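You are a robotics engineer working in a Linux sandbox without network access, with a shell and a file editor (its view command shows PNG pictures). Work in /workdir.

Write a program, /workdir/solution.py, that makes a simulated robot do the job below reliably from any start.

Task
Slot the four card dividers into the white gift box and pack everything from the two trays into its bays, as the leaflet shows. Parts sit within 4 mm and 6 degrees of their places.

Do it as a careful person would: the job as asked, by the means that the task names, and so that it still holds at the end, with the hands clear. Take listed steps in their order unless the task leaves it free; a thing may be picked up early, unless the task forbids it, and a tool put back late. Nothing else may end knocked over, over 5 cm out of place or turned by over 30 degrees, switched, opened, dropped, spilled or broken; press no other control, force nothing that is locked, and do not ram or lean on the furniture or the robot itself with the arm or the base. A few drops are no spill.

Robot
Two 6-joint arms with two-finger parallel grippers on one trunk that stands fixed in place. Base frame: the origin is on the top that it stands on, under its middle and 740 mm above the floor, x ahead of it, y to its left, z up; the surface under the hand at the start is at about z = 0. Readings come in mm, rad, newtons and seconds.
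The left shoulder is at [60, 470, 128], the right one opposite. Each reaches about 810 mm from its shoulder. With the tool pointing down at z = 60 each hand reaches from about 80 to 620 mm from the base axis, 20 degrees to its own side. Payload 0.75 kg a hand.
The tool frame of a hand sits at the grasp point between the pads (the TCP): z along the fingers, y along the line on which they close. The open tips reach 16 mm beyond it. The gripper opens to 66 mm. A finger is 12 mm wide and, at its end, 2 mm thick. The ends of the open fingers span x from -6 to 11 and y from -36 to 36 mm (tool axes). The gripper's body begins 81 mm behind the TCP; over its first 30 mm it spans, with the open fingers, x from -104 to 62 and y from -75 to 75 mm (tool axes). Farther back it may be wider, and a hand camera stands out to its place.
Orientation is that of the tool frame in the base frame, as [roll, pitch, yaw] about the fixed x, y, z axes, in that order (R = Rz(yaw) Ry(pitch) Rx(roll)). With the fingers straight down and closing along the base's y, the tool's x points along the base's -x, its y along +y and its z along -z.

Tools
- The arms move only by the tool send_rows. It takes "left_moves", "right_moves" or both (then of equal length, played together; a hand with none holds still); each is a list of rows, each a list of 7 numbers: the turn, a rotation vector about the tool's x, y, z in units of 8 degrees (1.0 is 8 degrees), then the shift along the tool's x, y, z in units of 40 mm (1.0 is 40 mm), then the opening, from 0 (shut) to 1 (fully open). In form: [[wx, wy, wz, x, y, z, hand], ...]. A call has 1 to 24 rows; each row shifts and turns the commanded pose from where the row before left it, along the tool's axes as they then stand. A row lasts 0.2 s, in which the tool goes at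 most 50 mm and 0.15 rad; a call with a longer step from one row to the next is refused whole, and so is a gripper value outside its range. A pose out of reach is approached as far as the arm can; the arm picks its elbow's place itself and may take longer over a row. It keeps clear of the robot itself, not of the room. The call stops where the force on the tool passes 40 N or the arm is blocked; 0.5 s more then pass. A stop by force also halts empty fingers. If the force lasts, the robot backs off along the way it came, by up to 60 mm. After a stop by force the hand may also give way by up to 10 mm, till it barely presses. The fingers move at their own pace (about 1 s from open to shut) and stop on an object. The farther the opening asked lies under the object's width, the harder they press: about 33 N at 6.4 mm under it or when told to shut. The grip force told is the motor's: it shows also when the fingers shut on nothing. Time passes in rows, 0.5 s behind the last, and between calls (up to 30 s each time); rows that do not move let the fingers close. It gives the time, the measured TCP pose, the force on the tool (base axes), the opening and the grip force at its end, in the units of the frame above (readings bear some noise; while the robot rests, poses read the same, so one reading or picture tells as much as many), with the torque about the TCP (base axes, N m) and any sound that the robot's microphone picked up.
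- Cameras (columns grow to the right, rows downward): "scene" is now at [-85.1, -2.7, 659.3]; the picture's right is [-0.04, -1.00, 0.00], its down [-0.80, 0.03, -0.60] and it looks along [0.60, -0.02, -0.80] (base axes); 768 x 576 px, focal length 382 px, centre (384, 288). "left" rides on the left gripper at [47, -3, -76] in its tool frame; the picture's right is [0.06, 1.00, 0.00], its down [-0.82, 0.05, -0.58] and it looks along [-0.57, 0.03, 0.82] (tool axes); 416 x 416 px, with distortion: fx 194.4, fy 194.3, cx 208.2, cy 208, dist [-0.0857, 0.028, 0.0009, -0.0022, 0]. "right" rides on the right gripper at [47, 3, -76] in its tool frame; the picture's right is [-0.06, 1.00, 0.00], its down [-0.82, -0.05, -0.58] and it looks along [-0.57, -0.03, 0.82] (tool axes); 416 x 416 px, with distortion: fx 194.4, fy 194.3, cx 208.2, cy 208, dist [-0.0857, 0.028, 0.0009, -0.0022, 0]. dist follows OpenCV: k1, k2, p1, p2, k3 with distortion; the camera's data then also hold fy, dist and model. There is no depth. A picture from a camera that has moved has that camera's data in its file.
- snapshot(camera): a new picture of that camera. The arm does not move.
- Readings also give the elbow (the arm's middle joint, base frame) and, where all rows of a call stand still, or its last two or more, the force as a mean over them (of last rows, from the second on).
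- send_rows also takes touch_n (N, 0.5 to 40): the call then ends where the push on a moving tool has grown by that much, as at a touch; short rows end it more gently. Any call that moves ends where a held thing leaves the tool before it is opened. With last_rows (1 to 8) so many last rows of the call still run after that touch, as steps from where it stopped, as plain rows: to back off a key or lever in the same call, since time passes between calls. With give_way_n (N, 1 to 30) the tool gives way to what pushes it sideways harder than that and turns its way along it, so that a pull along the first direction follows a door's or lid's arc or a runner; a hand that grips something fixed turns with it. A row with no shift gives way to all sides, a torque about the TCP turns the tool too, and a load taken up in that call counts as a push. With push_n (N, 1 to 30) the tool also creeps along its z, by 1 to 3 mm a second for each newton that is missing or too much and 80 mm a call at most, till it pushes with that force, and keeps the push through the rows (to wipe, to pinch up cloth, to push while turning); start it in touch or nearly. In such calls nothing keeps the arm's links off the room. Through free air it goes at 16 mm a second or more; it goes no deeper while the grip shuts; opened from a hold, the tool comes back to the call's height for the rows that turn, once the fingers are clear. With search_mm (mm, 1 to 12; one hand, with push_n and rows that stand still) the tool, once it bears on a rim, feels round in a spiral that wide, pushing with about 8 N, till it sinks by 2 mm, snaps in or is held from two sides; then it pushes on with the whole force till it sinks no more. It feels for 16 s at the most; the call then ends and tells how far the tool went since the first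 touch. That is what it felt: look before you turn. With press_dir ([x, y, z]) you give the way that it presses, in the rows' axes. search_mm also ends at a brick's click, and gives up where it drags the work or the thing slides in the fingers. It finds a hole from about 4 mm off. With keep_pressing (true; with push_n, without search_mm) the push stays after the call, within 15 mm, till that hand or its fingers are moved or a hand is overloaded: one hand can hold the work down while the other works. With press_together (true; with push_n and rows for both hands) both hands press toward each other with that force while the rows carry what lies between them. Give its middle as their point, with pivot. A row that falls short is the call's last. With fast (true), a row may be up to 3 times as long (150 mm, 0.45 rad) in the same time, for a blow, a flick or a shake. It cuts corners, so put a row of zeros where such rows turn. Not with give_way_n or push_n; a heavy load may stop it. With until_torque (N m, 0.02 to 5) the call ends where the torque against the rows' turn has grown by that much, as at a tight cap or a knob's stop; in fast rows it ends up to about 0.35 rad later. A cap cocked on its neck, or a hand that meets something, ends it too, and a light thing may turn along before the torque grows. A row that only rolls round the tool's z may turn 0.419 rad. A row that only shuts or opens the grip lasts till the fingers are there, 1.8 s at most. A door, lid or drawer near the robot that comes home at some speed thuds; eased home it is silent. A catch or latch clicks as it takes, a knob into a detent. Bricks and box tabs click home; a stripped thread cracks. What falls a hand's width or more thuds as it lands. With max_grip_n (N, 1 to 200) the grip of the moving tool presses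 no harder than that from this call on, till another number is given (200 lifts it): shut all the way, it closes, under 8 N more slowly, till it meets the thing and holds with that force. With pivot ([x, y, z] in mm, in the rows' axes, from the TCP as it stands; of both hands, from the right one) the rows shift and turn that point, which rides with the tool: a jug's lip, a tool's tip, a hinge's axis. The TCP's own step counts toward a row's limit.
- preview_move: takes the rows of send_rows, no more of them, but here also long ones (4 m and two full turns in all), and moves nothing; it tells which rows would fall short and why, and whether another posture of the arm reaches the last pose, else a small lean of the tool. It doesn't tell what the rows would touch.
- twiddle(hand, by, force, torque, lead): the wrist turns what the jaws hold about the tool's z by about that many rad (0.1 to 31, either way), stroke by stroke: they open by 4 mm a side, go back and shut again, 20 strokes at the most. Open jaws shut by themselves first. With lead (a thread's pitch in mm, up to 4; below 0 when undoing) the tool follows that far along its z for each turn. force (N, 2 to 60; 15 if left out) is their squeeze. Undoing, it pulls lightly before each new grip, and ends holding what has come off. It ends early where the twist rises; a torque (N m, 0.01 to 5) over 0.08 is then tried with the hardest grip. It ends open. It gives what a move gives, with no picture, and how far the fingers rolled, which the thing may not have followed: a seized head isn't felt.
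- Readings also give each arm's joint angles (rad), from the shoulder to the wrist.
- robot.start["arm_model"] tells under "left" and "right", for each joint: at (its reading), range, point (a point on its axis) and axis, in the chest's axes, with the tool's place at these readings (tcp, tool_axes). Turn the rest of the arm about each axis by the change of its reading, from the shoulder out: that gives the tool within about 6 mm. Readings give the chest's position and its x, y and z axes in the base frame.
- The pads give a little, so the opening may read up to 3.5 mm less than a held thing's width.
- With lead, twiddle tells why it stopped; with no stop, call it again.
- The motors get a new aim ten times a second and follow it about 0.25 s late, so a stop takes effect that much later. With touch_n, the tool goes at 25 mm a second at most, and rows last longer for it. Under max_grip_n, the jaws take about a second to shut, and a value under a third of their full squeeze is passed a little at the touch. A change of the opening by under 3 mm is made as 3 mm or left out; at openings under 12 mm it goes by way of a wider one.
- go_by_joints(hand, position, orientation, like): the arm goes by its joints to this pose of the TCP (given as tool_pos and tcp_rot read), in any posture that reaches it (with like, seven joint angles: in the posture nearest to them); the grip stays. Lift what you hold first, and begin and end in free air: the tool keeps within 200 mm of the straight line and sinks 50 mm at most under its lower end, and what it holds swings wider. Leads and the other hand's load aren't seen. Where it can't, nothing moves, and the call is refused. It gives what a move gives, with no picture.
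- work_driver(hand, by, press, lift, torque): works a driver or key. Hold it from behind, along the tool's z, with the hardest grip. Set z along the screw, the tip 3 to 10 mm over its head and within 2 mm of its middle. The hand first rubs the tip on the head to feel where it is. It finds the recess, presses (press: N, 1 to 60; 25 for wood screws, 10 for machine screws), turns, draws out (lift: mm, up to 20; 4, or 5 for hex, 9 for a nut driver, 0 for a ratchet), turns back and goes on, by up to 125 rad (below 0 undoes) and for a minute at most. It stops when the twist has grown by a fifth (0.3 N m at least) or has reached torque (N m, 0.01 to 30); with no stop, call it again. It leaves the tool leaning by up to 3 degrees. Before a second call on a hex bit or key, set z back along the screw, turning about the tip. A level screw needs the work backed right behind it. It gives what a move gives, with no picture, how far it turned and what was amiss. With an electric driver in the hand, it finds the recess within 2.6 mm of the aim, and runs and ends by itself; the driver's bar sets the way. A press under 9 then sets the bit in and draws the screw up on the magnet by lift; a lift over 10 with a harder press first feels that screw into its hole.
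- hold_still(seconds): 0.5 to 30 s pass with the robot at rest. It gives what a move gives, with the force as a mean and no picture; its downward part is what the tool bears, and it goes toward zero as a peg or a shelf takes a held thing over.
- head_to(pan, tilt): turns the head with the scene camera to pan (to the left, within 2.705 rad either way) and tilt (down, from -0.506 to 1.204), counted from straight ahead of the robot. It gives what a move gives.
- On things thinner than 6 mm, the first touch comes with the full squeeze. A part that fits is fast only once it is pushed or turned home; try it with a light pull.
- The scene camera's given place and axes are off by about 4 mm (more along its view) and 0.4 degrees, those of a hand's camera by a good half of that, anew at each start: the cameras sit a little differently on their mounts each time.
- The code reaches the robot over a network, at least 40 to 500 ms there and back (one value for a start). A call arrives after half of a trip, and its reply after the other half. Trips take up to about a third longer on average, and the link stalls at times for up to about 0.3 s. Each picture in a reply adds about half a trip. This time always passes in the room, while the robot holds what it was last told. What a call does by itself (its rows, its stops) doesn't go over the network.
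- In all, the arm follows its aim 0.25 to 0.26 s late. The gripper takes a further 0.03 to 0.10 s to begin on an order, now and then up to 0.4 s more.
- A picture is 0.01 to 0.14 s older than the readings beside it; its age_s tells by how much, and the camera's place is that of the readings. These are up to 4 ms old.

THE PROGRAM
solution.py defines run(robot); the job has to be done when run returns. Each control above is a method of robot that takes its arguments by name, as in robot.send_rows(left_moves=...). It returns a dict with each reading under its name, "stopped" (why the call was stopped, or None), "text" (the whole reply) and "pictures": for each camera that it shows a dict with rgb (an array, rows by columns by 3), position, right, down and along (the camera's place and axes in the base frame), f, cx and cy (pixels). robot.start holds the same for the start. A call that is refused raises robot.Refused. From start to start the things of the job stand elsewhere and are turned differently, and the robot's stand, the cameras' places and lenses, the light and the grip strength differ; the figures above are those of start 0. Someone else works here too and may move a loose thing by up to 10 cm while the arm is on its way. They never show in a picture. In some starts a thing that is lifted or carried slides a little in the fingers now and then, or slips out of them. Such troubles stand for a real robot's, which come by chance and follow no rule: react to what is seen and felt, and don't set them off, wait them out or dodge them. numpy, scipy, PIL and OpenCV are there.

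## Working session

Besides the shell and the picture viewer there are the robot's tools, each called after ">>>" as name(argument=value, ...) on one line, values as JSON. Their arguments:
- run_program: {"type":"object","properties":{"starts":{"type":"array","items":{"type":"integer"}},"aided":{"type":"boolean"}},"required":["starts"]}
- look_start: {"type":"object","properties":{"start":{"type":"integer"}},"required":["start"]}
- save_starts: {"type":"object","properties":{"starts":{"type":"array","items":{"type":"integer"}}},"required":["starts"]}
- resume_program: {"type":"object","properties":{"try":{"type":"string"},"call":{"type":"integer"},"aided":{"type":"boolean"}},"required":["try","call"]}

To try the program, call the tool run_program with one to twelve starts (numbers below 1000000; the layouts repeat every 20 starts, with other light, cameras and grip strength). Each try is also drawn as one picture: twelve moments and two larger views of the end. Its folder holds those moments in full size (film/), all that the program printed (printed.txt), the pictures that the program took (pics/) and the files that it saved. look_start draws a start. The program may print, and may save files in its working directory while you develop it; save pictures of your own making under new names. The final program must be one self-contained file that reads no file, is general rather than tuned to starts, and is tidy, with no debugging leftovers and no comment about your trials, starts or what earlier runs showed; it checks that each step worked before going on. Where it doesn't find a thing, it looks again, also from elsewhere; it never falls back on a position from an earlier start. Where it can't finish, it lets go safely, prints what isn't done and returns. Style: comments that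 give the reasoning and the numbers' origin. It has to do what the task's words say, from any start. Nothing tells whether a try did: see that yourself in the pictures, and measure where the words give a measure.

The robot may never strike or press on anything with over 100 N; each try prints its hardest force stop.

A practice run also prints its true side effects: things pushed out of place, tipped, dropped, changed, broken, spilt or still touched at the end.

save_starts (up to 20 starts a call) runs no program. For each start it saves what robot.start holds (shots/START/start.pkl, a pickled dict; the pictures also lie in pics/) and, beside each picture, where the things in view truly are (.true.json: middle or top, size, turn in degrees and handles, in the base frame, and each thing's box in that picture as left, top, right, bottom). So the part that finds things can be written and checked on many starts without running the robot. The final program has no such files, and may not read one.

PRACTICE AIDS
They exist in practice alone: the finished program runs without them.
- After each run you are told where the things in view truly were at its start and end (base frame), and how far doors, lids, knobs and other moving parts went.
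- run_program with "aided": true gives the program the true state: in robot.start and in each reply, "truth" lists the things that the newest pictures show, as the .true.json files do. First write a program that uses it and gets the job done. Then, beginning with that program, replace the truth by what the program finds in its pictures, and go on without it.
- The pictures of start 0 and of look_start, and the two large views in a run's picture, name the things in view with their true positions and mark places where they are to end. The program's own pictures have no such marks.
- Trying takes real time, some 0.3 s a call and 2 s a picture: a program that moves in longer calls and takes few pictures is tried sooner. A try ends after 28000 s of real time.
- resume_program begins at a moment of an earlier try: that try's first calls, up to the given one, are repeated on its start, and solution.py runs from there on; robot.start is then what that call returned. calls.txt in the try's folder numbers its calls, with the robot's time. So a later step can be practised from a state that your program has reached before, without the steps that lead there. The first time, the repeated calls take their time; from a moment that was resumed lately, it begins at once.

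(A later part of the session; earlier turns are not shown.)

```bash
cd /workdir && cat src/j_skills.py
```

```text
# ----------------------------------------------------------------------------
# Taking and putting
# ----------------------------------------------------------------------------
def holds(arm, thing):
    """The pads give a little, so the opening reads somewhat less than the thing's width."""
    return max(thing.grip.width - 6, 0.6) < arm.width < thing.grip.width + 4


def check_hold(arm, thing):
    if not holds(arm, thing):
        raise Trouble('the %s is not in the hand' % thing.kind)


def seat_in_hand(world, arm, thing, grip):
    """The pads centre a thing and turn it parallel to them; along them it stays as it lay."""
    world.hand_over(thing, arm)
    world.loosen(thing.at, seen_from(thing.local, np.eye(4), spread((0.3, 3, 0.3), (2, 0.3, 3))))
    squared = [1, 3, 5]
    noise = spread(0.3, (0.35, 0, 0.3 if thing.kind in DIVIDERS else 0.7))[squared][:, squared]
    world.learn((adjoint(thing.local) @ world.block(thing.at))[squared], -step_of(thing.local @ grip.tool)[squared], noise)


def take(rig, arm, thing, grip):
    """Come down on a thing in stages, making sure at each that it is still there, and lift it."""
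    world, planned = rig.world, thing.pose
    slotted = thing.kind in SNUG and thing.rides_on(world.box) and lowest(*thing.body) < FLOOR + 10

    def tool(height=0.0):
        return backed_off(levelled(thing) @ grip.tool, height)

    def check(least):
        if slotted:
            return rig.follow([arm], thing)
        world.loosen(thing.at, resting(thing.shape, thing.pose, 0.7, 0.5, 0.1, 0.7))
        rig.follow([arm], thing, resting(thing.shape, thing.pose, 8, 6, 1, 1), least=least)
        if apart(thing.pose, planned)[0] > 6:
            world.hand_over(thing, None)  # it stays where it was seen, even if its tray has moved too
            thing.lost = True
            raise Trouble('the %s has moved' % thing.kind)

    rig.travel(arm, tool(next((height for height in (50, 70) if room(world, thing, tool(height), OPEN + 10) >= 6), 90)))
    check(0.28)
    # The insert's holes leave the fingers less room than is seen from outside.
    extras = (10,) if thing.kind == 'insert' else (24, 18, 12)
    extra = next((extra for extra in extras if room(world, thing, tool(), min(OPEN, grip.width + extra)) > 2), 6)
    rig.fingers(arm, grip.width + extra)
    depth = apply(thing.pose, thing.shape.corners)[:, 2].max() - apply(tool(), FINGERTIPS)[:, 2].min()
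    rig.creep(arm, tool(depth + 6), 20, backed_off)
    check(0.25)
    if rig.creep(arm, tool(-grip.sink), 8, backed_off) > 2.5 + grip.sink:
        raise Trouble('the fingers met something above the %s' % thing.kind)
    check(0.15)
    thing.grip = grip
    rig.fingers(arm, 0, grip.force)
    check_hold(arm, thing)
    seat_in_hand(world, arm, thing, grip)
    start = arm.pose
    rig.move(arm, [raised(start, 15)], pace=4)
    rig.move(arm, [raised(start, 50)], pace=15)
    check_hold(arm, thing)


def watch_point(rig, arm, T, thing, target):
    """The pose from which the free hand best tells the height of a thing at a target, while the other hand is at T."""
    world, free = rig.world, rig.other(arm)
    working = hand_bodies(T, arm.width) + hand_bodies(raised(T, 60), arm.width)
    bodies = [(thing.shape, target)] + world.bodies(thing) + working[:4]
    view, best = View(rig.robot.start['pictures'][free.side]), (0, None)
    for yaw, pitch in itertools.product((30, 60, 90), (-25, -45)):
        for distance in range(220, 460, 30):
            X = viewpoint(free, apply(target, thing.shape.middle), -free.sign * yaw, pitch, distance)
            hand = hand_bodies(X, OPEN)
            if reaches(free, X, 0) and apply(X, FINGERTIPS)[:, 2].min() > 105 and gap(hand, working, 30) >= 30:
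                view.T = X @ free.mount
                by_height = Outline(view, bodies + hand, [0]).motion(view, bodies)[0][:, 2]
                best = max(best, (np.abs(by_height).sum(), X), key=lambda item: item[0])
                break
    return best[1]


def watchers(rig, arm, T, thing, target):
    """One camera can't tell depth, so the free hand comes to watch from the side. Gives the hands that look."""
    X = watch_point(rig, arm, T, thing, target)
    if X is None:
        return [arm]
    rig.travel(rig.other(arm), X)
    return [rig.other(arm), arm]


def draw_out(rig, arm):
    """Lift the fingers slowly out from between things, and open them when they are clear."""
    start = arm.pose
    rig.move(arm, [raised(start, 20)], pace=5)
    rig.move(arm, [rig.above(arm, raised(start, 45), RIM + 35)], pace=20)
    rig.fingers(arm, OPEN)


# The stops on the way down into the box: the height of the thing's underside, and the sideways miss
# that is allowed there. A strict stop lies just above each edge that a thing could catch on (the rim
# at 62, ribs and dividers at 40, the insert at 34, the notches at 22), and a mere check 8 mm below it.
ANY = 99.0
SNUG_STOPS = [(68, 2.0), (57, ANY), (52, ANY), (43.5, 0.8), (32, ANY)]
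STOPS = {'short divider': SNUG_STOPS, 'long divider': SNUG_STOPS + [(25.5, 1.2), (14, ANY)], 'insert': SNUG_STOPS,
         'bottle': [(72, 2.0), (50, ANY), (37.5, 0.8), (26, ANY)]}
LOOSE_STOPS = [(72, 2.0), (44, 1.5)]
# A divider is only 2 mm shorter than the box is wide. Turned a little, it passes the rim with 7 mm to
# spare, and the walls centre it as it is turned back. The insert passes the rim 3 mm off the wall.
ENTRIES = {'short divider': [pose(yaw=15), pose(yaw=-15)], 'long divider': [pose(yaw=12), pose(yaw=-12)],
           'insert': [pose(y=3)]}


class Delivery:
    """Lowering the held thing to a place and letting go of it."""

    def __init__(self, rig, arm, place):
        self.rig, self.world, self.arm, self.place = rig, rig.world, arm, place
        self.thing, self.cameras = rig.held(arm), [arm]
        self.snug = self.thing.kind in SNUG and place.holder is not None
        self.entry = min(ENTRIES.get(self.thing.kind, [pose()]), key=self.effort) if self.snug else pose()
        self.plan()

    def effort(self, entry):
        T = raised(self.place.pose @ entry, RIM) @ inv(self.thing.local)
        return not reaches(self.arm, T, 8), strain(self.arm, T)

    def plan(self):
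        """Choose the pose in which to let go, for the thing as it now sits in the fingers."""
        thing = self.thing
        self.seat = thing.local
        grip = Grip(inv(self.seat), thing.grip.width, thing.grip.force, 0)
        self.release = landing(self.world, self.arm, thing, grip, self.place.pose, 75, spare=0)[1]
        if self.release is None:
            raise Trouble('there is no room for the %s' % thing.kind)

    def bottom(self):
        return lowest(self.thing.shape, self.place.pose @ self.release)

    def aim(self, height):
        """The tool's pose for a height of the thing's underside."""
        T = self.place.pose @ between(pose(), self.entry, np.clip((height - 52) / 5, 0, 1))
        if self.snug and self.thing.kind == 'bottle' and height > 20:
            # A bottle enters its hole wherever the insert stands, and then draws that along to its place.
            holes = [self.world.of_kind('insert')[0].pose @ pose(y=y) for y in HOLES]
            T = min(holes, key=lambda hole: apart(hole, self.place.pose)[0])
        return raised(T @ self.release, height - self.bottom()) @ inv(self.thing.local)

    def slide_since(self, seat):
        corners = self.thing.shape.corners
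        return np.linalg.norm(apply(self.thing.local, corners) - apply(seat, corners), axis=1).max()

    def inspect(self):
        """Look at the thing and its place. The box is light and may have been nudged."""
        world, thing = self.world, self.thing
        check_hold(self.arm, thing)
        world.loosen(thing.at, in_fingers(thing, 0.1, 0.1))
        world.loosen(world.box.at, spread((0.5, 0.5, 0), (0, 0, 0.2)))
        self.rig.follow(self.cameras, thing, in_fingers(thing, 5, 6))

    def miss(self, height):
        """The largest sideways offset of the thing's corners from where they should be."""
        corners = apply(self.thing.local, self.thing.shape.corners)
        return np.abs((apply(self.arm.pose, corners) - apply(self.aim(height), corners)) @ self.place.pose[:3, :2]).max()

    def approach(self):
        """Bring the thing over its place, and see whether it has slid in the fingers on the way."""
        rig, arm = self.rig, self.arm
        rig.travel(arm, within_reach(arm, self.aim(98 if self.place.holder else self.bottom() + 30)))
        if self.place.holder:
            T = self.aim(max(40, self.bottom()))
            self.cameras = watchers(rig, arm, T, self.thing, T @ self.thing.local)
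        self.world.loosen(self.thing.at, in_fingers(self.thing, 0.6, 0.4))
        self.inspect()
        if self.slide_since(self.seat) > 2:
            self.plan()

    def lower(self):
        """Go from stop to stop. After a miss, rise a little and come down again; after a catch, go back."""
        stops = STOPS.get(self.thing.kind, LOOSE_STOPS) if self.place.holder else [(self.bottom() + 14, ANY)]
        last = (self.bottom() + 0.5, 1.2 if self.place.holder and self.thing.kind not in DIVIDERS else ANY)
        stops = [stop for stop in stops if stop[0] > last[0] + 6] + [last]
        at, misses, catches = 0, 0, 0
        while catches < (5 if self.snug else 3) and misses < 8:
            (height, play), seat = stops[at], self.thing.local
            self.rig.creep(self.arm, self.aim(height), 5 if self.snug else 8)
            self.inspect()
            short = self.thing.middle[2] - apply(self.aim(height) @ self.thing.local, self.thing.shape.middle)[2]
            # Past its last edge a snug thing can't catch; if it stays short there, it is already on the floor.
            if short > 2.5 * (1 + catches * (self.snug and height == last[0])) or self.slide_since(seat) > 4:
                at, catches = max(0, at - 1), catches + 1
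            elif self.miss(height) > play * (1 + misses / 4):
                misses += 1
            elif at + 1 < len(stops):
                at, misses = at + 1, 0
                continue
            else:
                return
            self.rig.move(self.arm, [within_reach(self.arm, self.aim(stops[at][0] + 8.5))], pace=4)
        raise Trouble('the %s does not go into its place' % self.thing.kind)

    def let_go(self):
        """Open a little, draw the fingers out, and see where the thing has come to rest."""
        rig, world, arm, thing = self.rig, self.world, self.arm, self.thing
        rig.fingers(arm, thing.grip.width + LET_GO + (20 if self.place.holder is None else 2 * (thing.grip.width < 10)))
        doubt = resting(thing.shape, self.place.pose, *((0.5, 0.3, 0.2, 0.2) if self.snug else (2, 2, 0.3, 0.4)))
        perches = [between(thing.pose, self.place.pose, share) for share in (0, 0.4, 1)]
        world.put(thing, self.place.holder, self.place.local, doubt)
        draw_out(rig, arm)
        for other in neighbours(world, thing, thing.pose):
            world.loosen(other.at, resting(other.shape, other.pose, 1, 0.7))
        rig.follow(self.cameras, thing, resting(thing.shape, thing.pose, 4, 4, 0.3, 0.4), perches, 0.25)

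    def run(self):
        self.approach()
        self.lower()
        self.let_go()


def ease(rig, thing, place):
    """Draw a thing toward a place close by, with the fingertips on its top. Tells whether a hand got there."""
    world = rig.world
    arm, tool = pressing(world, thing, place)
    if arm is None:
        return False
    rig.park(rig.other(arm))
    rig.travel(arm, rig.above(arm, thing.pose @ tool, RIM + 30))
    cameras = watchers(rig, arm, thing.pose @ tool, thing, thing.pose)
    world.loosen(thing.at, resting(thing.shape, thing.pose, 0.7, 0.5))
    rig.follow(cameras, thing, least=0.25)
    rig.fingers(arm, AJAR)
    rig.creep(arm, raised(thing.pose @ tool, 1), 8)
    spot, turn = apply(tool, POINT), np.clip(yaw_of(place.pose @ inv(thing.pose)), -10, 10)
    went = rig.drag(arm, (apply(place.pose, spot) - apply(thing.pose, spot)) * (1, 1, 0), turn)
    draw_out(rig, arm)
    # The fingertips may have slid, the thing may have turned about its other end, or it may still be caught up.
    drawn = shifted(thing.pose, went - 0.6 * unit(went))
    off = inv(place.pose) @ drawn
    T = place.pose @ pose(*off[:2, 3], 0, yaw_of(off))
    world.stand(thing, T, resting(thing.shape, T, 1.5, 1.5, 0.3, 0.4))
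    world.loosen(world.box.at, spread((1, 1, 0), (0, 0, 0.4)))
    rig.follow(cameras, thing, resting(thing.shape, T, 4, 4, 0.3, 0.4), [drawn, place.pose], 0.25)
    return True


def deliver(rig, thing, places):
    """Put the held thing down at the first of some places that suits it as it sits in the hand, or else wherever it can."""
    world = rig.world
    for place in places + stopovers(world, thing) + stopovers(world, thing, any_way_up=True) + [last_resort(world, thing)]:
        try:
            delivery = Delivery(rig, thing.holder, place)
        except Trouble:
            continue
        thing.tried[place.spot] += 1
        return delivery.run()
    raise Trouble('there is no room to put the %s down' % thing.kind)


def pass_across(rig, thing, meeting, goal):
    """Hold a divider out by its edges, for the other hand to take it by its faces."""
    world, giver, taker = rig.world, thing.holder, rig.other(thing.holder)
    rig.travel(giver, meeting.pose @ inv(thing.local))
    for place, grip in itertools.product([goal] + stopovers(world, thing), GRIPS[thing.kind]):
        T = thing.pose @ grip.tool
        if (reaches(taker, T, 0, 0) and gap(hand_bodies(T, 30), hand_bodies(giver.pose, OPEN)) > 5
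                and landing(world, taker, thing, grip, place.pose, 10)[1] is not None):
            break
    else:
        raise Trouble('the other hand cannot take the %s over' % thing.kind)
    rig.travel(taker, T @ pose(z=-70))
    rig.fingers(taker, 30)
    for back in (30, 10, 0):
        world.loosen(thing.at, seen_from(thing.local, pose(z=TIP), spread(0.5, 1)))
        rig.follow([taker, giver], thing, in_fingers(thing, 5, 6))
        check_hold(giver, thing)
        rig.move(taker, [thing.pose @ grip.tool @ pose(z=-back)], pace=5)
    rig.fingers(taker, 0, grip.force)
    rig.fingers(giver, OPEN)
    thing.grip = grip
    seat_in_hand(world, taker, thing, grip)
    rig.move(giver, [giver.pose @ pose(z=-60)], pace=10)
    rig.park(giver)
    check_hold(taker, thing)


def carry(rig, thing, goal):
    """One leg of a thing's way to its goal. Tells whether there is a way."""
    if thing.holder not in rig.arms:
        leg = route(rig.world, thing, goal)
        if leg is None:
            return False
        arm, grip, stop = leg
        thing.tried[arm, grip] += 1
        rig.park(rig.other(arm))
        take(rig, arm, thing, grip)
        if lowest(thing.shape, stop.pose) > RIM:
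            pass_across(rig, thing, stop, goal)
        else:
            goal = stop
    deliver(rig, thing, [goal])
    return True


def set_aside(rig, thing):
    """After a trouble, a fresh grip on the table is the safest."""
    if thing.holder in rig.arms:
        deliver(rig, thing, stopovers(rig.world, thing, any_way_up=thing.kind in DIVIDERS))


def withdraw(rig):
    """After a trouble: note what has slipped from the fingers, and lift both hands clear."""
    for arm in rig.arms:
        thing = rig.held(arm)
        if thing is not None and not holds(arm, thing):
            rig.world.hand_over(thing, None)
            thing.lost, thing = True, None
        if thing is None and 0.6 < arm.width < OPEN - 2:
            rig.fingers(arm, max(arm.opening, arm.width + LET_GO))
        T = within_reach(arm, backed_off(arm.pose, 25 if thing is None else 0))
        rig.move(arm, [T, rig.above(arm, T, CLEAR)], pace=10)
        if thing is None and arm.opening < OPEN:
            rig.fingers(arm, OPEN)
```

```bash
cd /workdir && cat src/i_plan.py src/k_job.py
```

```text
# ----------------------------------------------------------------------------
# Choosing a hand and a grip
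# ----------------------------------------------------------------------------
class Grip:
    """One way to hold a thing: the tool's pose on it, its width there, the squeeze in N, a cost,
    and by how much the fingers aim lower so as to feel what the thing lies on."""

    def __init__(self, tool, width, force, cost, sink=0.0):
        self.tool, self.width, self.force, self.cost, self.sink = tool, width, force, cost, sink


def grips(spots, width, force, yaws=(0, 180), cost=0):
    """Grips from above with the fingertips at any of some spots, the best first. Leaning adds reach."""
    return [Grip(pose(*spot, yaw, pitch) @ DOWN @ pose(z=-TIP), width, force, cost + rank + abs(pitch) / 12)
            for (rank, spot), yaw, pitch in itertools.product(enumerate(spots), yaws, (0, -8, -16, -24, 8, 16))]


def turning_grips(shape, force):
    """Grips for standing a toppled thing up: across each side that fits the hand, from all round."""
    size, options = shape.high - shape.low, []
    for across, pitch, yaw in itertools.product((pose(), pose(yaw=90), pose(roll=90)), range(0, 360, 15), (0, 180)):
        T = across @ pose(pitch=pitch) @ pose(yaw=yaw)
        tool = shifted(T, shape.middle + 0.2 * size * T[:3, 2]) @ DOWN @ pose(z=min(10, size.min() - 13) - TIP)
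        options.append(Grip(tool, size @ np.abs(T[:3, 1]), force, 3))
    return [grip for grip in options if grip.width < OPEN - 1]


def tube_grips():
    """A tube is turned over by way of standing on its cap, and is then taken by its crimp to face about.
    By the round cap, a hand can take it while leaning away from a wall."""
    def grip(x, depth, width, pitch, yaw, roll=0):
        return Grip(TUBE_AXIS @ pose(x, roll=roll) @ pose(pitch=pitch) @ pose(yaw=yaw) @ DOWN @ pose(z=depth - TIP), width, 12, 3)

    return ([grip(-18, 3, 25, *angles) for angles in itertools.product(range(-230, 51, 5), (0, 180))]
            + [grip(-46, 0, 25, *angles) for angles in itertools.product((0, -15, 15), (0, 180), (22, -22, 158, -158))]
            + [grip(47, 3, 5, 90, yaw) for yaw in (90, -90)])


def edge_grips(lengthwise):
    """A fallen divider is lifted by its edges, gently, and off its middle, which stays free for the other hand."""
    return [Grip(lengthwise @ pose(x, 0, 18, roll=roll) @ pose(0, 0, -depth, yaw, pitch) @ DOWN @ pose(z=-TIP), 36, 5,
                 abs(x) / 30 + abs(pitch) / 12 - depth / 5, 0 if depth else 2.5)
            for x, roll, yaw, (depth, pitch) in
            itertools.product((-44, 48, -72, 68), (90, -90), (0, 180), ((6, 0), (6, -15), (6, 15), (0, 0)))]


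# The tips go only as deep as a safe hold needs, because the bays leave them little room. Cartons
# and soft things get a light squeeze; the thin dividers feel the full one at the first touch anyway.
GRIPS = {
    'short divider': grips([(0, 0, 20), (-12, 0, 20)], 3, 200),
    'long divider': grips([(0, 0, 20), (0, 14, 20), (0, 56, 20)], 3, 200, (90, -90)),
    'tube': grips([(-23, 0, 7.5), (-23, 0, 9.5)], 23.5, 10),
    'charger': grips([(0, 0, 16), (-12, 0, 16), (12, 0, 16)], 33, 15),
    'insert': grips([(0, 0, 16)], 3, 15),  # by the web between its holes: it is too wide for the hand
    **dict.fromkeys(CARTONS, grips([(0, 0, 9), (-12, 0, 9), (0, 0, 11), (-30, 0, 9), (30, 0, 9)], 27, 8)),
    'cable': grips([(0, 0, 6), (0, 0, 9)], 38, 10),
    'tea': grips([(0, 0, 21)], 38, 8) + grips([(0, 0, 21)], 54, 8, (90, -90), 6),
    'towel': grips([(0, 0, 8), (-12, 0, 8), (0, 0, 10), (-26, 0, 8), (26, 0, 8)], 41, 8),
    'battery': grips([(0, 0, 50), (-15, 0, 50), (15, 0, 50)], 28, 30),
    'bottle': grips([(0, 0, 68)], 20, 25, range(0, 360, 30)),
}
TURNING_GRIPS = {
    **{kind: turning_grips(SHAPES[kind], force) for kind, force in (('battery', 33), ('bottle', 25), ('charger', 15))},
    **{kind: turning_grips(SHAPES[kind], 8) for kind in ('insert', 'tea', *CARTONS)},
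    'tube': tube_grips(),
    'short divider': edge_grips(pose()),
    'long divider': edge_grips(pose(yaw=90)),
}
LET_GO = 4.0  # the fingers open this much wider than a thing to let go of it
AJAR = 4.0    # the opening for pressing on a thing's top
SNUG = (*DIVIDERS, 'insert', 'bottle')  # these have about 1 mm of play in their places
TALL = ('battery',)                     # and this would topple if drawn by its top
# Two things are let go beside their places by what they were measured to drift, and a tube clear of the back ribs.
OFFSETS = {'cable': (0, 1.5), 'battery': (0, -0.6), 'tube': (-0.7, 0.5)}
# Bare table that both hands reach, and beside that, where one of them can lean far to both sides.
SPARE_SPOTS = [(135, 0), (115, 0), (95, 0), (115, 75), (115, -75), (95, 75), (95, -75)]
TURNING_SPOTS = [[(110, 220 * side), (125, 170 * side), (55, 200 * side)] for side in (1, -1)]


def levelled(thing):
    """A thing's pose without a slight tilt, which the pads will take out."""
    T = thing.pose
    return T if tilt_of(T) > 7 else pose(*thing.middle, yaw_of(T)) @ inv(pose(*thing.shape.middle))


def room(world, thing, T, opening):
    """The gap between a hand at a pose and all but the thing that it handles."""
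    hand = hand_bodies(T, opening)
    return gap(hand, world.bodies(thing), min(6.0, *(lowest(*body) for body in hand)))


def reaches(arm, T, rise, spare=1.0):
    """Whether a hand gets to a pose and to one above it, its wrist unwound. Plans keep some reach spare."""
    def easy(X):
        q = arm.joints_for(X, margin=0.1 + 0.1 * spare) if arm.stretch(X) < 591 - 7 * spare and arm.has_room(X) else None
        if q is None or abs(q[3]) > 1.5 or q[4] < 0.25:  # a nearly straight wrist would whirl round
            return False
        trunk = [(MAST, pose()), (SHOULDER, arm.foot)]
        return X[0, 3] > 220 or gap(hand_bodies(arm.chain(q)[0], OPEN), trunk) > 2 + 6 * spare

    return abs(yaw_of(T @ DOWN)) < 150 - 10 * spare and easy(raised(T, rise)) and easy(T)


def strain(arm, T):
    """A small cost for a far turned wrist and a far stretched arm."""
    return abs(yaw_of(T @ DOWN)) / 200 + max(0, arm.stretch(T) - 540) / 40


def release_height(world, thing, T, opening, most):
    """How far above a pose the hand has to stay for its fingers to be clear; None if over `most`."""
    def clear(height):
        return room(world, thing, raised(T, height), opening) > 1.0

    low, high = 0.0, most
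    if not clear(high):
        return None
    if clear(low):
        return low
    while high - low > 1:
        middle = (low + high) / 2
        low, high = (low, middle) if clear(middle) else (middle, high)
    return high


def clearance(world, thing, T, most):
    """The gap around a thing on its way down to a pose, up to a limit."""
    return gap([(thing.shape, raised(T, height)) for height in (4, 12, 24, 36)], world.bodies(thing), most)


def neighbours(world, thing, T):
    """The loose things in the box that lie next to or under a thing at a pose."""
    return [other for other in world.known(thing) if other.holder is world.box and other.kind not in SNUG
            and gap([(thing.shape, T)], [other.body], 6) < 6]


def centred(world, thing, place):
    """Where to let go for a place: up to 2 mm off it, in the middle of the room that ribs and neighbours leave."""
    place = Place(place.holder, place.local @ pose(*OFFSETS.get(thing.kind, (0, 0))))
    # Of a tube, only the corners of the thin crimp come near the ribs.
    for axis in np.eye(3)[int(thing.kind == 'tube'):2] if thing.kind not in SNUG else ():
        options = [(abs(way), Place(place.holder, place.local @ pose(*way * axis))) for way in np.arange(-2, 2.1, 0.5)]
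        others = [other.body for other in world.known(thing) if axis[1] or other.kind in ('box', 'long divider')]
        place = max(options, key=lambda item: gap([(thing.shape, raised(item[1].pose, 4))], others, 1.5) - item[0] / 4)[1]
    return place


def tippings(thing):
    """A thing's poses when tipped up about an edge of its underside, the slightest first, with a cost."""
    shape, options = thing.shape, []
    # Half of the angle at which the thing would topple, and no more than the slope of a finger's back.
    most = np.minimum((25, 20), np.arctan2(shape.high[:2], shape.middle[2]) / DEG / 2) * (thing.kind not in SNUG + TALL)
    for roll, pitch in itertools.product(range(-20, 21, 4), range(-25, 26, 5)):
        if abs(pitch) <= most[0] and abs(roll) <= most[1] and min(abs(roll), abs(pitch)) <= 5:
            X = about((np.sign(pitch) * shape.high[0], -np.sign(roll) * shape.high[1]), pose(pitch=pitch, roll=roll))
            options.append(((apply(X, shape.middle)[2] - shape.middle[2]) / 2 + (abs(roll) + abs(pitch)) / 8, X))
    return sorted(options, key=lambda item: item[0])


def landing(world, arm, thing, grip, T, limit, spare=1.0):
    """The pose, relative to its place T, in which a thing is best let go, and a cost.

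    The fingers are wedges, too thick for the gaps beside most things. Leaning away from a wall
    makes room for them, and a thing that already rests on one edge sinks flat without wandering.
    The cost is the free fall that remains, in mm, and a little for the tipping.
    """
    best = limit, None
    least = clearance(world, thing, T, 2.2) - 0.2  # tipping must not bring a thing closer to the walls on its way in
    for cost, X in tippings(thing) if tilt_of(T) < 45 else [(0, pose())]:
        # A thing that falls while tipped lands on a corner, so there the fall counts for more.
        tool, weight = T @ X @ grip.tool, 1 + cost / 15
        if cost > best[0] - 1:
            break
        height = release_height(world, thing, tool, grip.width + LET_GO, (best[0] - cost) / weight)
        if height is not None and reaches(arm, raised(tool, height), RIM + 8 - height, spare) and (
                tilt_of(X) < 1 or clearance(world, thing, raised(T @ X, height), 2.2) > least):
            best = cost + weight * height, inv(T) @ raised(T @ X, height)
    return best


def best_grip(world, thing, start, goal, limit):
    """The cheapest way to take a thing from one pose to another: (cost, arm, grip); the limit and None if none."""
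    best = limit, None, None
    for grip, arm in itertools.product(sorted(GRIPS[thing.kind], key=lambda grip: grip.cost), world.arms):
        ends = start @ grip.tool, goal @ grip.tool
        total = grip.cost + sum(strain(arm, T) for T in ends) + 1.5 * max(0, thing.tried[arm, grip] - 1)
        if (total < best[0] - 0.3 and reaches(arm, ends[0], 50) and reaches(arm, ends[1], RIM + 8)
                and room(world, thing, ends[0], grip.width + 6) > 1):
            fall, release = landing(world, arm, thing, grip, goal, min(55, 4 * (best[0] - total)))
            if release is not None:
                best = total + fall / 4, arm, grip
    return best


def pressing(world, thing, place):
    """Where to put the shut fingertips on a thing to draw it to a place: the arm, and its pose on the thing.

    A thing that is turned is drawn by the end that is farther off, else by its middle.
    """
    def off(spot):
        return (apply(place.pose, spot) - apply(thing.pose, spot))[:2]

    middle = thing.shape.middle
    ends = [middle + (s * 0.65 * thing.shape.high[0], 0, 0) for s in (-1, 1)]
    end = max(ends, key=lambda spot: np.linalg.norm(off(spot)))
    spots = [end, middle] if np.linalg.norm(off(end) - off(middle)) > 1.0 else [middle]
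    # A tube would only roll under the fingers at its round end, and roll back.
    for spot in [middle + (10, 0, 0)] if thing.kind == 'tube' else spots:
        over = apply(thing.pose, spot) + (0, 0, 100)
        depth, owner = cast([thing.body], over, np.array([[0, 0, -1.0]]))[:2]
        arms = sorted(world.arms, key=lambda arm: -arm.sign * over[1])
        for roll, pitch, arm in itertools.product((0, 8, -8), (0, -10, -20), arms):
            T = pose(*over[:2], over[2] - depth[0], yaw_of(place.pose), pitch, roll) @ DOWN @ inv(pose(*POINT))
            if owner[0] == 0 and reaches(arm, T, 70, 0) and room(world, thing, T, AJAR) > 1:
                return arm, inv(thing.pose) @ T
    return None, None


def stopovers(world, thing, any_way_up=False):
    """Where a hand can leave a thing for a new grip: on the table, but a divider stands safer in a free slot."""
    def is_open(place):
        body = [(thing.shape, raised(place.pose, 1))]
        return (max(apart(place.pose, thing.pose)) > 15 and thing.tried[place.spot] < 3 and gap(body, [(MAST, pose())]) > 5
                and gap(body, world.bodies(thing), 30) > (0.3 if place.holder else 20))

    if thing.kind == 'short divider' and not any_way_up:
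        return list(filter(is_open, (Place(world.box, pose(0, y, FLOOR)) for y in SLOTS_Y)))
    places, stances = [], [UP] + TOPPLED.get(thing.kind, []) * any_way_up
    for up, yaw in itertools.product(stances, range(0, 360, 45) if any_way_up else (0, 90)):
        for spots in [SPARE_SPOTS] + TURNING_SPOTS * any_way_up:
            row = filter(is_open, (Place(None, laid(world, thing.shape, pose(*spot, 0, yaw), up)) for spot in spots))
            places += itertools.islice(row, 1 if any_way_up else None)
    return places


def last_resort(world, thing):
    """The roomiest place on the table for a held thing, however it sits in the fingers."""
    def merit(T):
        return (reaches(thing.holder, T @ inv(thing.local), 90, 0),
                gap([(thing.shape, T)], world.bodies(thing) + [(MAST, pose())], 20))

    poses = [pose(*spot, 0, yaw) @ DOWN @ thing.local for spot in SPARE_SPOTS for yaw in (0, 90, -90)]
    return Place(None, max((raised(T, -lowest(thing.shape, T)) for T in poses), key=merit))


def meetings(thing):
    """Places in the air where one hand can take a divider from the other; each leans toward its own side."""
    yaws = {'short divider': (0,), 'long divider': (90, -90)}.get(thing.kind, ())
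    return [Place(None, pose(190, 0, CLEAR, roll=roll) @ pose(yaw=yaw)) for roll in (50, -50) for yaw in yaws]


def can_hold(world, thing, T, arm, grip, spare):
    """Whether a hand can hold a thing at a pose, with some room to spare."""
    tool = T @ grip.tool
    return (tilt_of(tool @ DOWN) < 65 and abs(tool[2, 1]) < 0.7 and reaches(arm, tool, 90)
            and (abs(tool[2, 1]) < 0.05 or reaches(arm, backed_off(tool, 90), 0))
            and all(room(world, thing, tool, min(OPEN, grip.width + 6) + more) > 1 for more in {-6, 0, spare}))


def handholds(world, thing, T, spare):
    """The arms and grips that can hold a thing at a pose."""
    return [way for way in itertools.product(world.arms, GRIPS[thing.kind] + TURNING_GRIPS.get(thing.kind, []))
            if can_hold(world, thing, T, *way, spare)]


def righting(world, thing):
    """The first leg of the shortest way, by stopovers, that leaves a thing upright and square, or a divider at
    a meeting of the hands; None if there is none.

    Taken with the hand leaning one way and put down with it leaning the other, a thing turns over by a quarter.
    The search goes backward from the ends, one leg at a time.
    """
    def cost(leg):
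        arm, grip, place = leg
        leans = [tilt_of(T @ grip.tool @ DOWN) / 30 for T in (thing.pose, place.pose)]
        return grip.cost + grip.width / 20 + np.square(leans).sum() + thing.tried[arm, grip] / 4

    places, first = stopovers(world, thing, any_way_up=True), handholds(world, thing, levelled(thing), 0)
    ends = meetings(thing) or [place for place in places if tilt_of(place.pose) < 1
                               and (thing.shape.is_round or abs(yaw_of(place.pose)) < 1)]
    known = set()
    while ends and first:
        legs = [(*way, place) for place in ends for way in first if can_hold(world, thing, place.pose, *way, 12)]
        if legs:
            return min(legs, key=cost)
        onward = {way for place in ends for way in handholds(world, thing, place.pose, 12)} - known
        ends = [place for place in places if any(can_hold(world, thing, place.pose, *way, 12) for way in onward)]
        places, known = [place for place in places if place not in ends], known | onward
    return None


def route(world, thing, goal):
    """The next leg of a thing's way to a place: the arm, the grip and the leg's end; None if there is no way."""
    (cost, arm, grip), stop = best_grip(world, thing, levelled(thing), goal.pose, 30), goal
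    # A stopover is worth its while if it saves about 14 mm of free fall.
    for place in stopovers(world, thing) if cost > 7 else ():
        first = best_grip(world, thing, levelled(thing), place.pose, cost - 3.5)
        second = first[1] and best_grip(world, thing, place.pose, goal.pose, cost - 3.5 - first[0])
        if second and second[1]:
            cost, arm, grip, stop = 3 + first[0] + second[0], first[1], first[2], place
    if arm is not None:
        return arm, grip, stop
    onward = any(best_grip(world, thing, place.pose, goal.pose, 25)[1] for place in stopovers(world, thing))
    return righting(world, thing) if onward or thing.kind in DIVIDERS else None


def clearing(world, thing):
    """The nearest place to which a hemmed-in thing can be drawn, to lie flat where a hand gets at it; or None."""
    def play(T):
        through = pierces_wall(apply(inv(world.box.pose) @ T, thing.shape.corners))
        return gap([(thing.shape, raised(T, 2))], world.bodies(thing), 0) - 10 * through

    # The soft arm lets a wall guide the thing along, so the way may cut into one a little.
    ways, least = apply(pose(yaw=yaw_of(world.box.pose)), np.c_[ring(1, 1, 36), np.zeros(36)]), play(thing.pose) - 4
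    for distance in (5, 10, *range(15, 200, 15)):
        ways = [way for way in ways if play(shifted(thing.pose, distance * way)) > least]
        for T in sorted((shifted(thing.pose, distance * way) for way in ways), key=play, reverse=True):
            flat = laid(world, thing.shape, T, stance(thing, T))
            if apply(T, thing.shape.corners)[:, 0].max() < LEAFLET and play(flat) > -2 and handholds(world, thing, flat, 4):
                return Place(None, T)
    return None


# ----------------------------------------------------------------------------
# The job
# ----------------------------------------------------------------------------
BACK, FRONT = 33.25, -60.75           # the middles of the bays behind and before the long divider
BAYS = (104.9, 57.8, -11.25, -92.65)  # and from left to right
# The leaflet's steps in their order, with the places in the box. Within a step, what stands by a wall goes first.
PACKING = [
    ('short divider', 0, SLOTS_Y[2], 0), ('short divider', 0, SLOTS_Y[1], 0), ('short divider', 0, SLOTS_Y[0], 0),
    ('long divider', SLOT_X, 0, 0),
    ('tube', BACK, BAYS[0], 0), ('tube', BACK, BAYS[1], 0),
    ('charger', FRONT, BAYS[0], 0), ('charger', FRONT, BAYS[1], 0), ('insert', FRONT, BAYS[3], 0),
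    ('dental kit', BACK, BAYS[2] + 29, 0), ('cotton buds', BACK, BAYS[2] - 29, 0), ('comb', BACK, BAYS[2], 0),
    ('cable', FRONT, BAYS[2] + 21.25, 0), ('tea', FRONT, BAYS[2] - 21.25, 0),
    ('towel', BACK, BAYS[2] + 21, 16.5), ('towel', BACK, BAYS[2] - 21, 16.5),
    ('battery', BACK, BAYS[3] - 16, 0), ('battery', BACK, BAYS[3] + 16, 0),
    ('bottle', FRONT, BAYS[3] + HOLES[0], 0), ('bottle', FRONT, BAYS[3] + HOLES[1], 0),
]
# The pictures place a thing to within 1 mm, so these aims are tighter than the task's 4 mm.
# What rolls, or would have to be taken out again for a correction, need only be fair.
GOOD, FAIR = 2.0, 2.7


def lies_within(thing, place, distance):
    """Whether a thing rests within some mm of a place. The task allows 1.5 degrees for each mm."""
    T = inv(place.pose) @ thing.pose
    turn = tilt_of(T) if thing.shape.is_round else apart(pose(), T)[1]
    shift = np.linalg.norm(apply(T, thing.shape.middle) - thing.shape.middle)
    return max(shift, turn / 1.5) < distance and not thing.lost and not isinstance(thing.holder, Arm)


def beside(world, thing, place, packed):
    """The packed things that lie next to a place, in the same layer."""
    return [other for other in neighbours(world, thing, place.pose)
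            if other in packed and packed[other].local[2, 3] == place.local[2, 3]]


def make_room(rig, thing, place, packed):
    """Where the things beside a place leave a gap of less than 2 mm, draw them outward, clear of the back ribs."""
    for other in beside(rig.world, thing, place, packed) * 2:
        home = packed[other]
        if other.kind not in TALL and gap([(thing.shape, place.pose)], [other.body]) < 2:
            outward = np.copysign(1.5, (home.local - place.local)[1, 3])
            ease(rig, other, Place(home.holder, home.local @ pose(-0.8, outward)))


def advance(rig, thing, place, packed):
    """Do the next thing that brings a thing nearer to its place."""
    world = rig.world
    easy = thing.holder is world.box and thing.kind not in SNUG + TALL
    if easy and lies_within(thing, place, 9) and tilt_of(thing.pose) < 4 and ease(rig, thing, place):
        return
    if thing.holder not in rig.arms:
        make_room(rig, thing, place, packed)
    goal = centred(world, thing, place)
    if carry(rig, thing, goal):
        return
    if not lies_within(thing, place, 25):
        clear = clearing(world, thing)
        thing.lost = clear is not None and ease(rig, thing, clear)
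    elif easy and ease(rig, thing, goal):
        return
    raise Trouble('no hand can take the %s to its place' % thing.kind)


def pack(rig, thing, place, packed, leeway):
    """Bring a thing to its place. After any trouble, take stock again and go on from how things then stand.

    The leeway, in mm, widens with each correction.
    """
    trouble = None
    for _ in range(14):
        try:
            if trouble:
                withdraw(rig)
                review(rig)
                set_aside(rig, thing)
            trouble = None
            if lies_within(thing, place, leeway):
                return
            leeway += 0.5 * lies_within(thing, place, 9)
            advance(rig, thing, place, packed)
        except Trouble as news:
            trouble = news
    if not lies_within(thing, place, 9):
        raise trouble or Trouble('the %s does not stay in its place' % thing.kind)


def pack_step(rig, step, packed):
    """Pack the nearest thing that is left of a step's kind, and set right what that has nudged."""
    world, (kind, x, y, z) = rig.world, step
    place = Place(world.box, pose(x, y, FLOOR + z))
    left = [thing for thing in world.of_kind(kind) if thing not in packed]
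    if not left:
        raise Trouble('no %s was found' % kind)
    thing = min(left, key=lambda thing: apart(thing.pose, world.box.pose)[0])
    pack(rig, thing, place, packed, FAIR if kind in (*SNUG, *TALL, 'tube') else GOOD)
    packed[thing] = place
    for other in beside(world, thing, place, packed):
        pack(rig, other, packed[other], packed, FAIR)


def look_over(rig, packed):
    """Look into the packed box from both hands, and set right what has shifted and can still be got at."""
    world = rig.world
    for thing in packed:
        world.loosen(thing.at, resting(thing.shape, thing.pose, 0.7, 0.4))
    for arm in rig.arms:
        rig.park(rig.other(arm))
        for x, y in ((BACK, 50), (FRONT, 20)):
            rig.travel(arm, viewpoint(arm, apply(world.box.pose, (x, arm.sign * y, 30)), 0, 0, 230))
            rig.follow([arm], world.box)
    for thing, place in packed.items():
        covered = len(neighbours(world, thing, place.pose)) > len(beside(world, thing, place, packed))
        if thing.kind == 'towel' or not (covered or thing.kind in SNUG):
            pack(rig, thing, place, packed, FAIR + 0.5)


def finish(rig):
    """Put down what is still held, and take the hands away."""
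    withdraw(rig)
    for arm in rig.arms:
        thing = rig.held(arm)
        if thing is not None:
            T = last_resort(rig.world, thing).pose @ inv(thing.local)
            rig.travel(arm, raised(T, 20))
            rig.creep(arm, T)
            rig.fingers(arm, OPEN)
            rig.world.hand_over(thing, None)
        rig.park(arm)


def run(robot):
    rig, packed = Rig(robot), {}
    try:
        take_stock(rig)
        for step in PACKING:
            pack_step(rig, step, packed)
        look_over(rig, packed)
    except Trouble as trouble:
        left = ', '.join(step[0] for step in PACKING[len(packed):])
        print('Stopped: %s. Not packed: %s.' % (trouble, left or 'nothing'))
    try:
        finish(rig)
    except Trouble as trouble:
        print('The hands could not be taken away: %s.' % trouble)
    for thing, place in packed.items():
        if not lies_within(thing, place, 4):
            print('The %s does not seem to sit exactly in its place.' % thing.kind)
```

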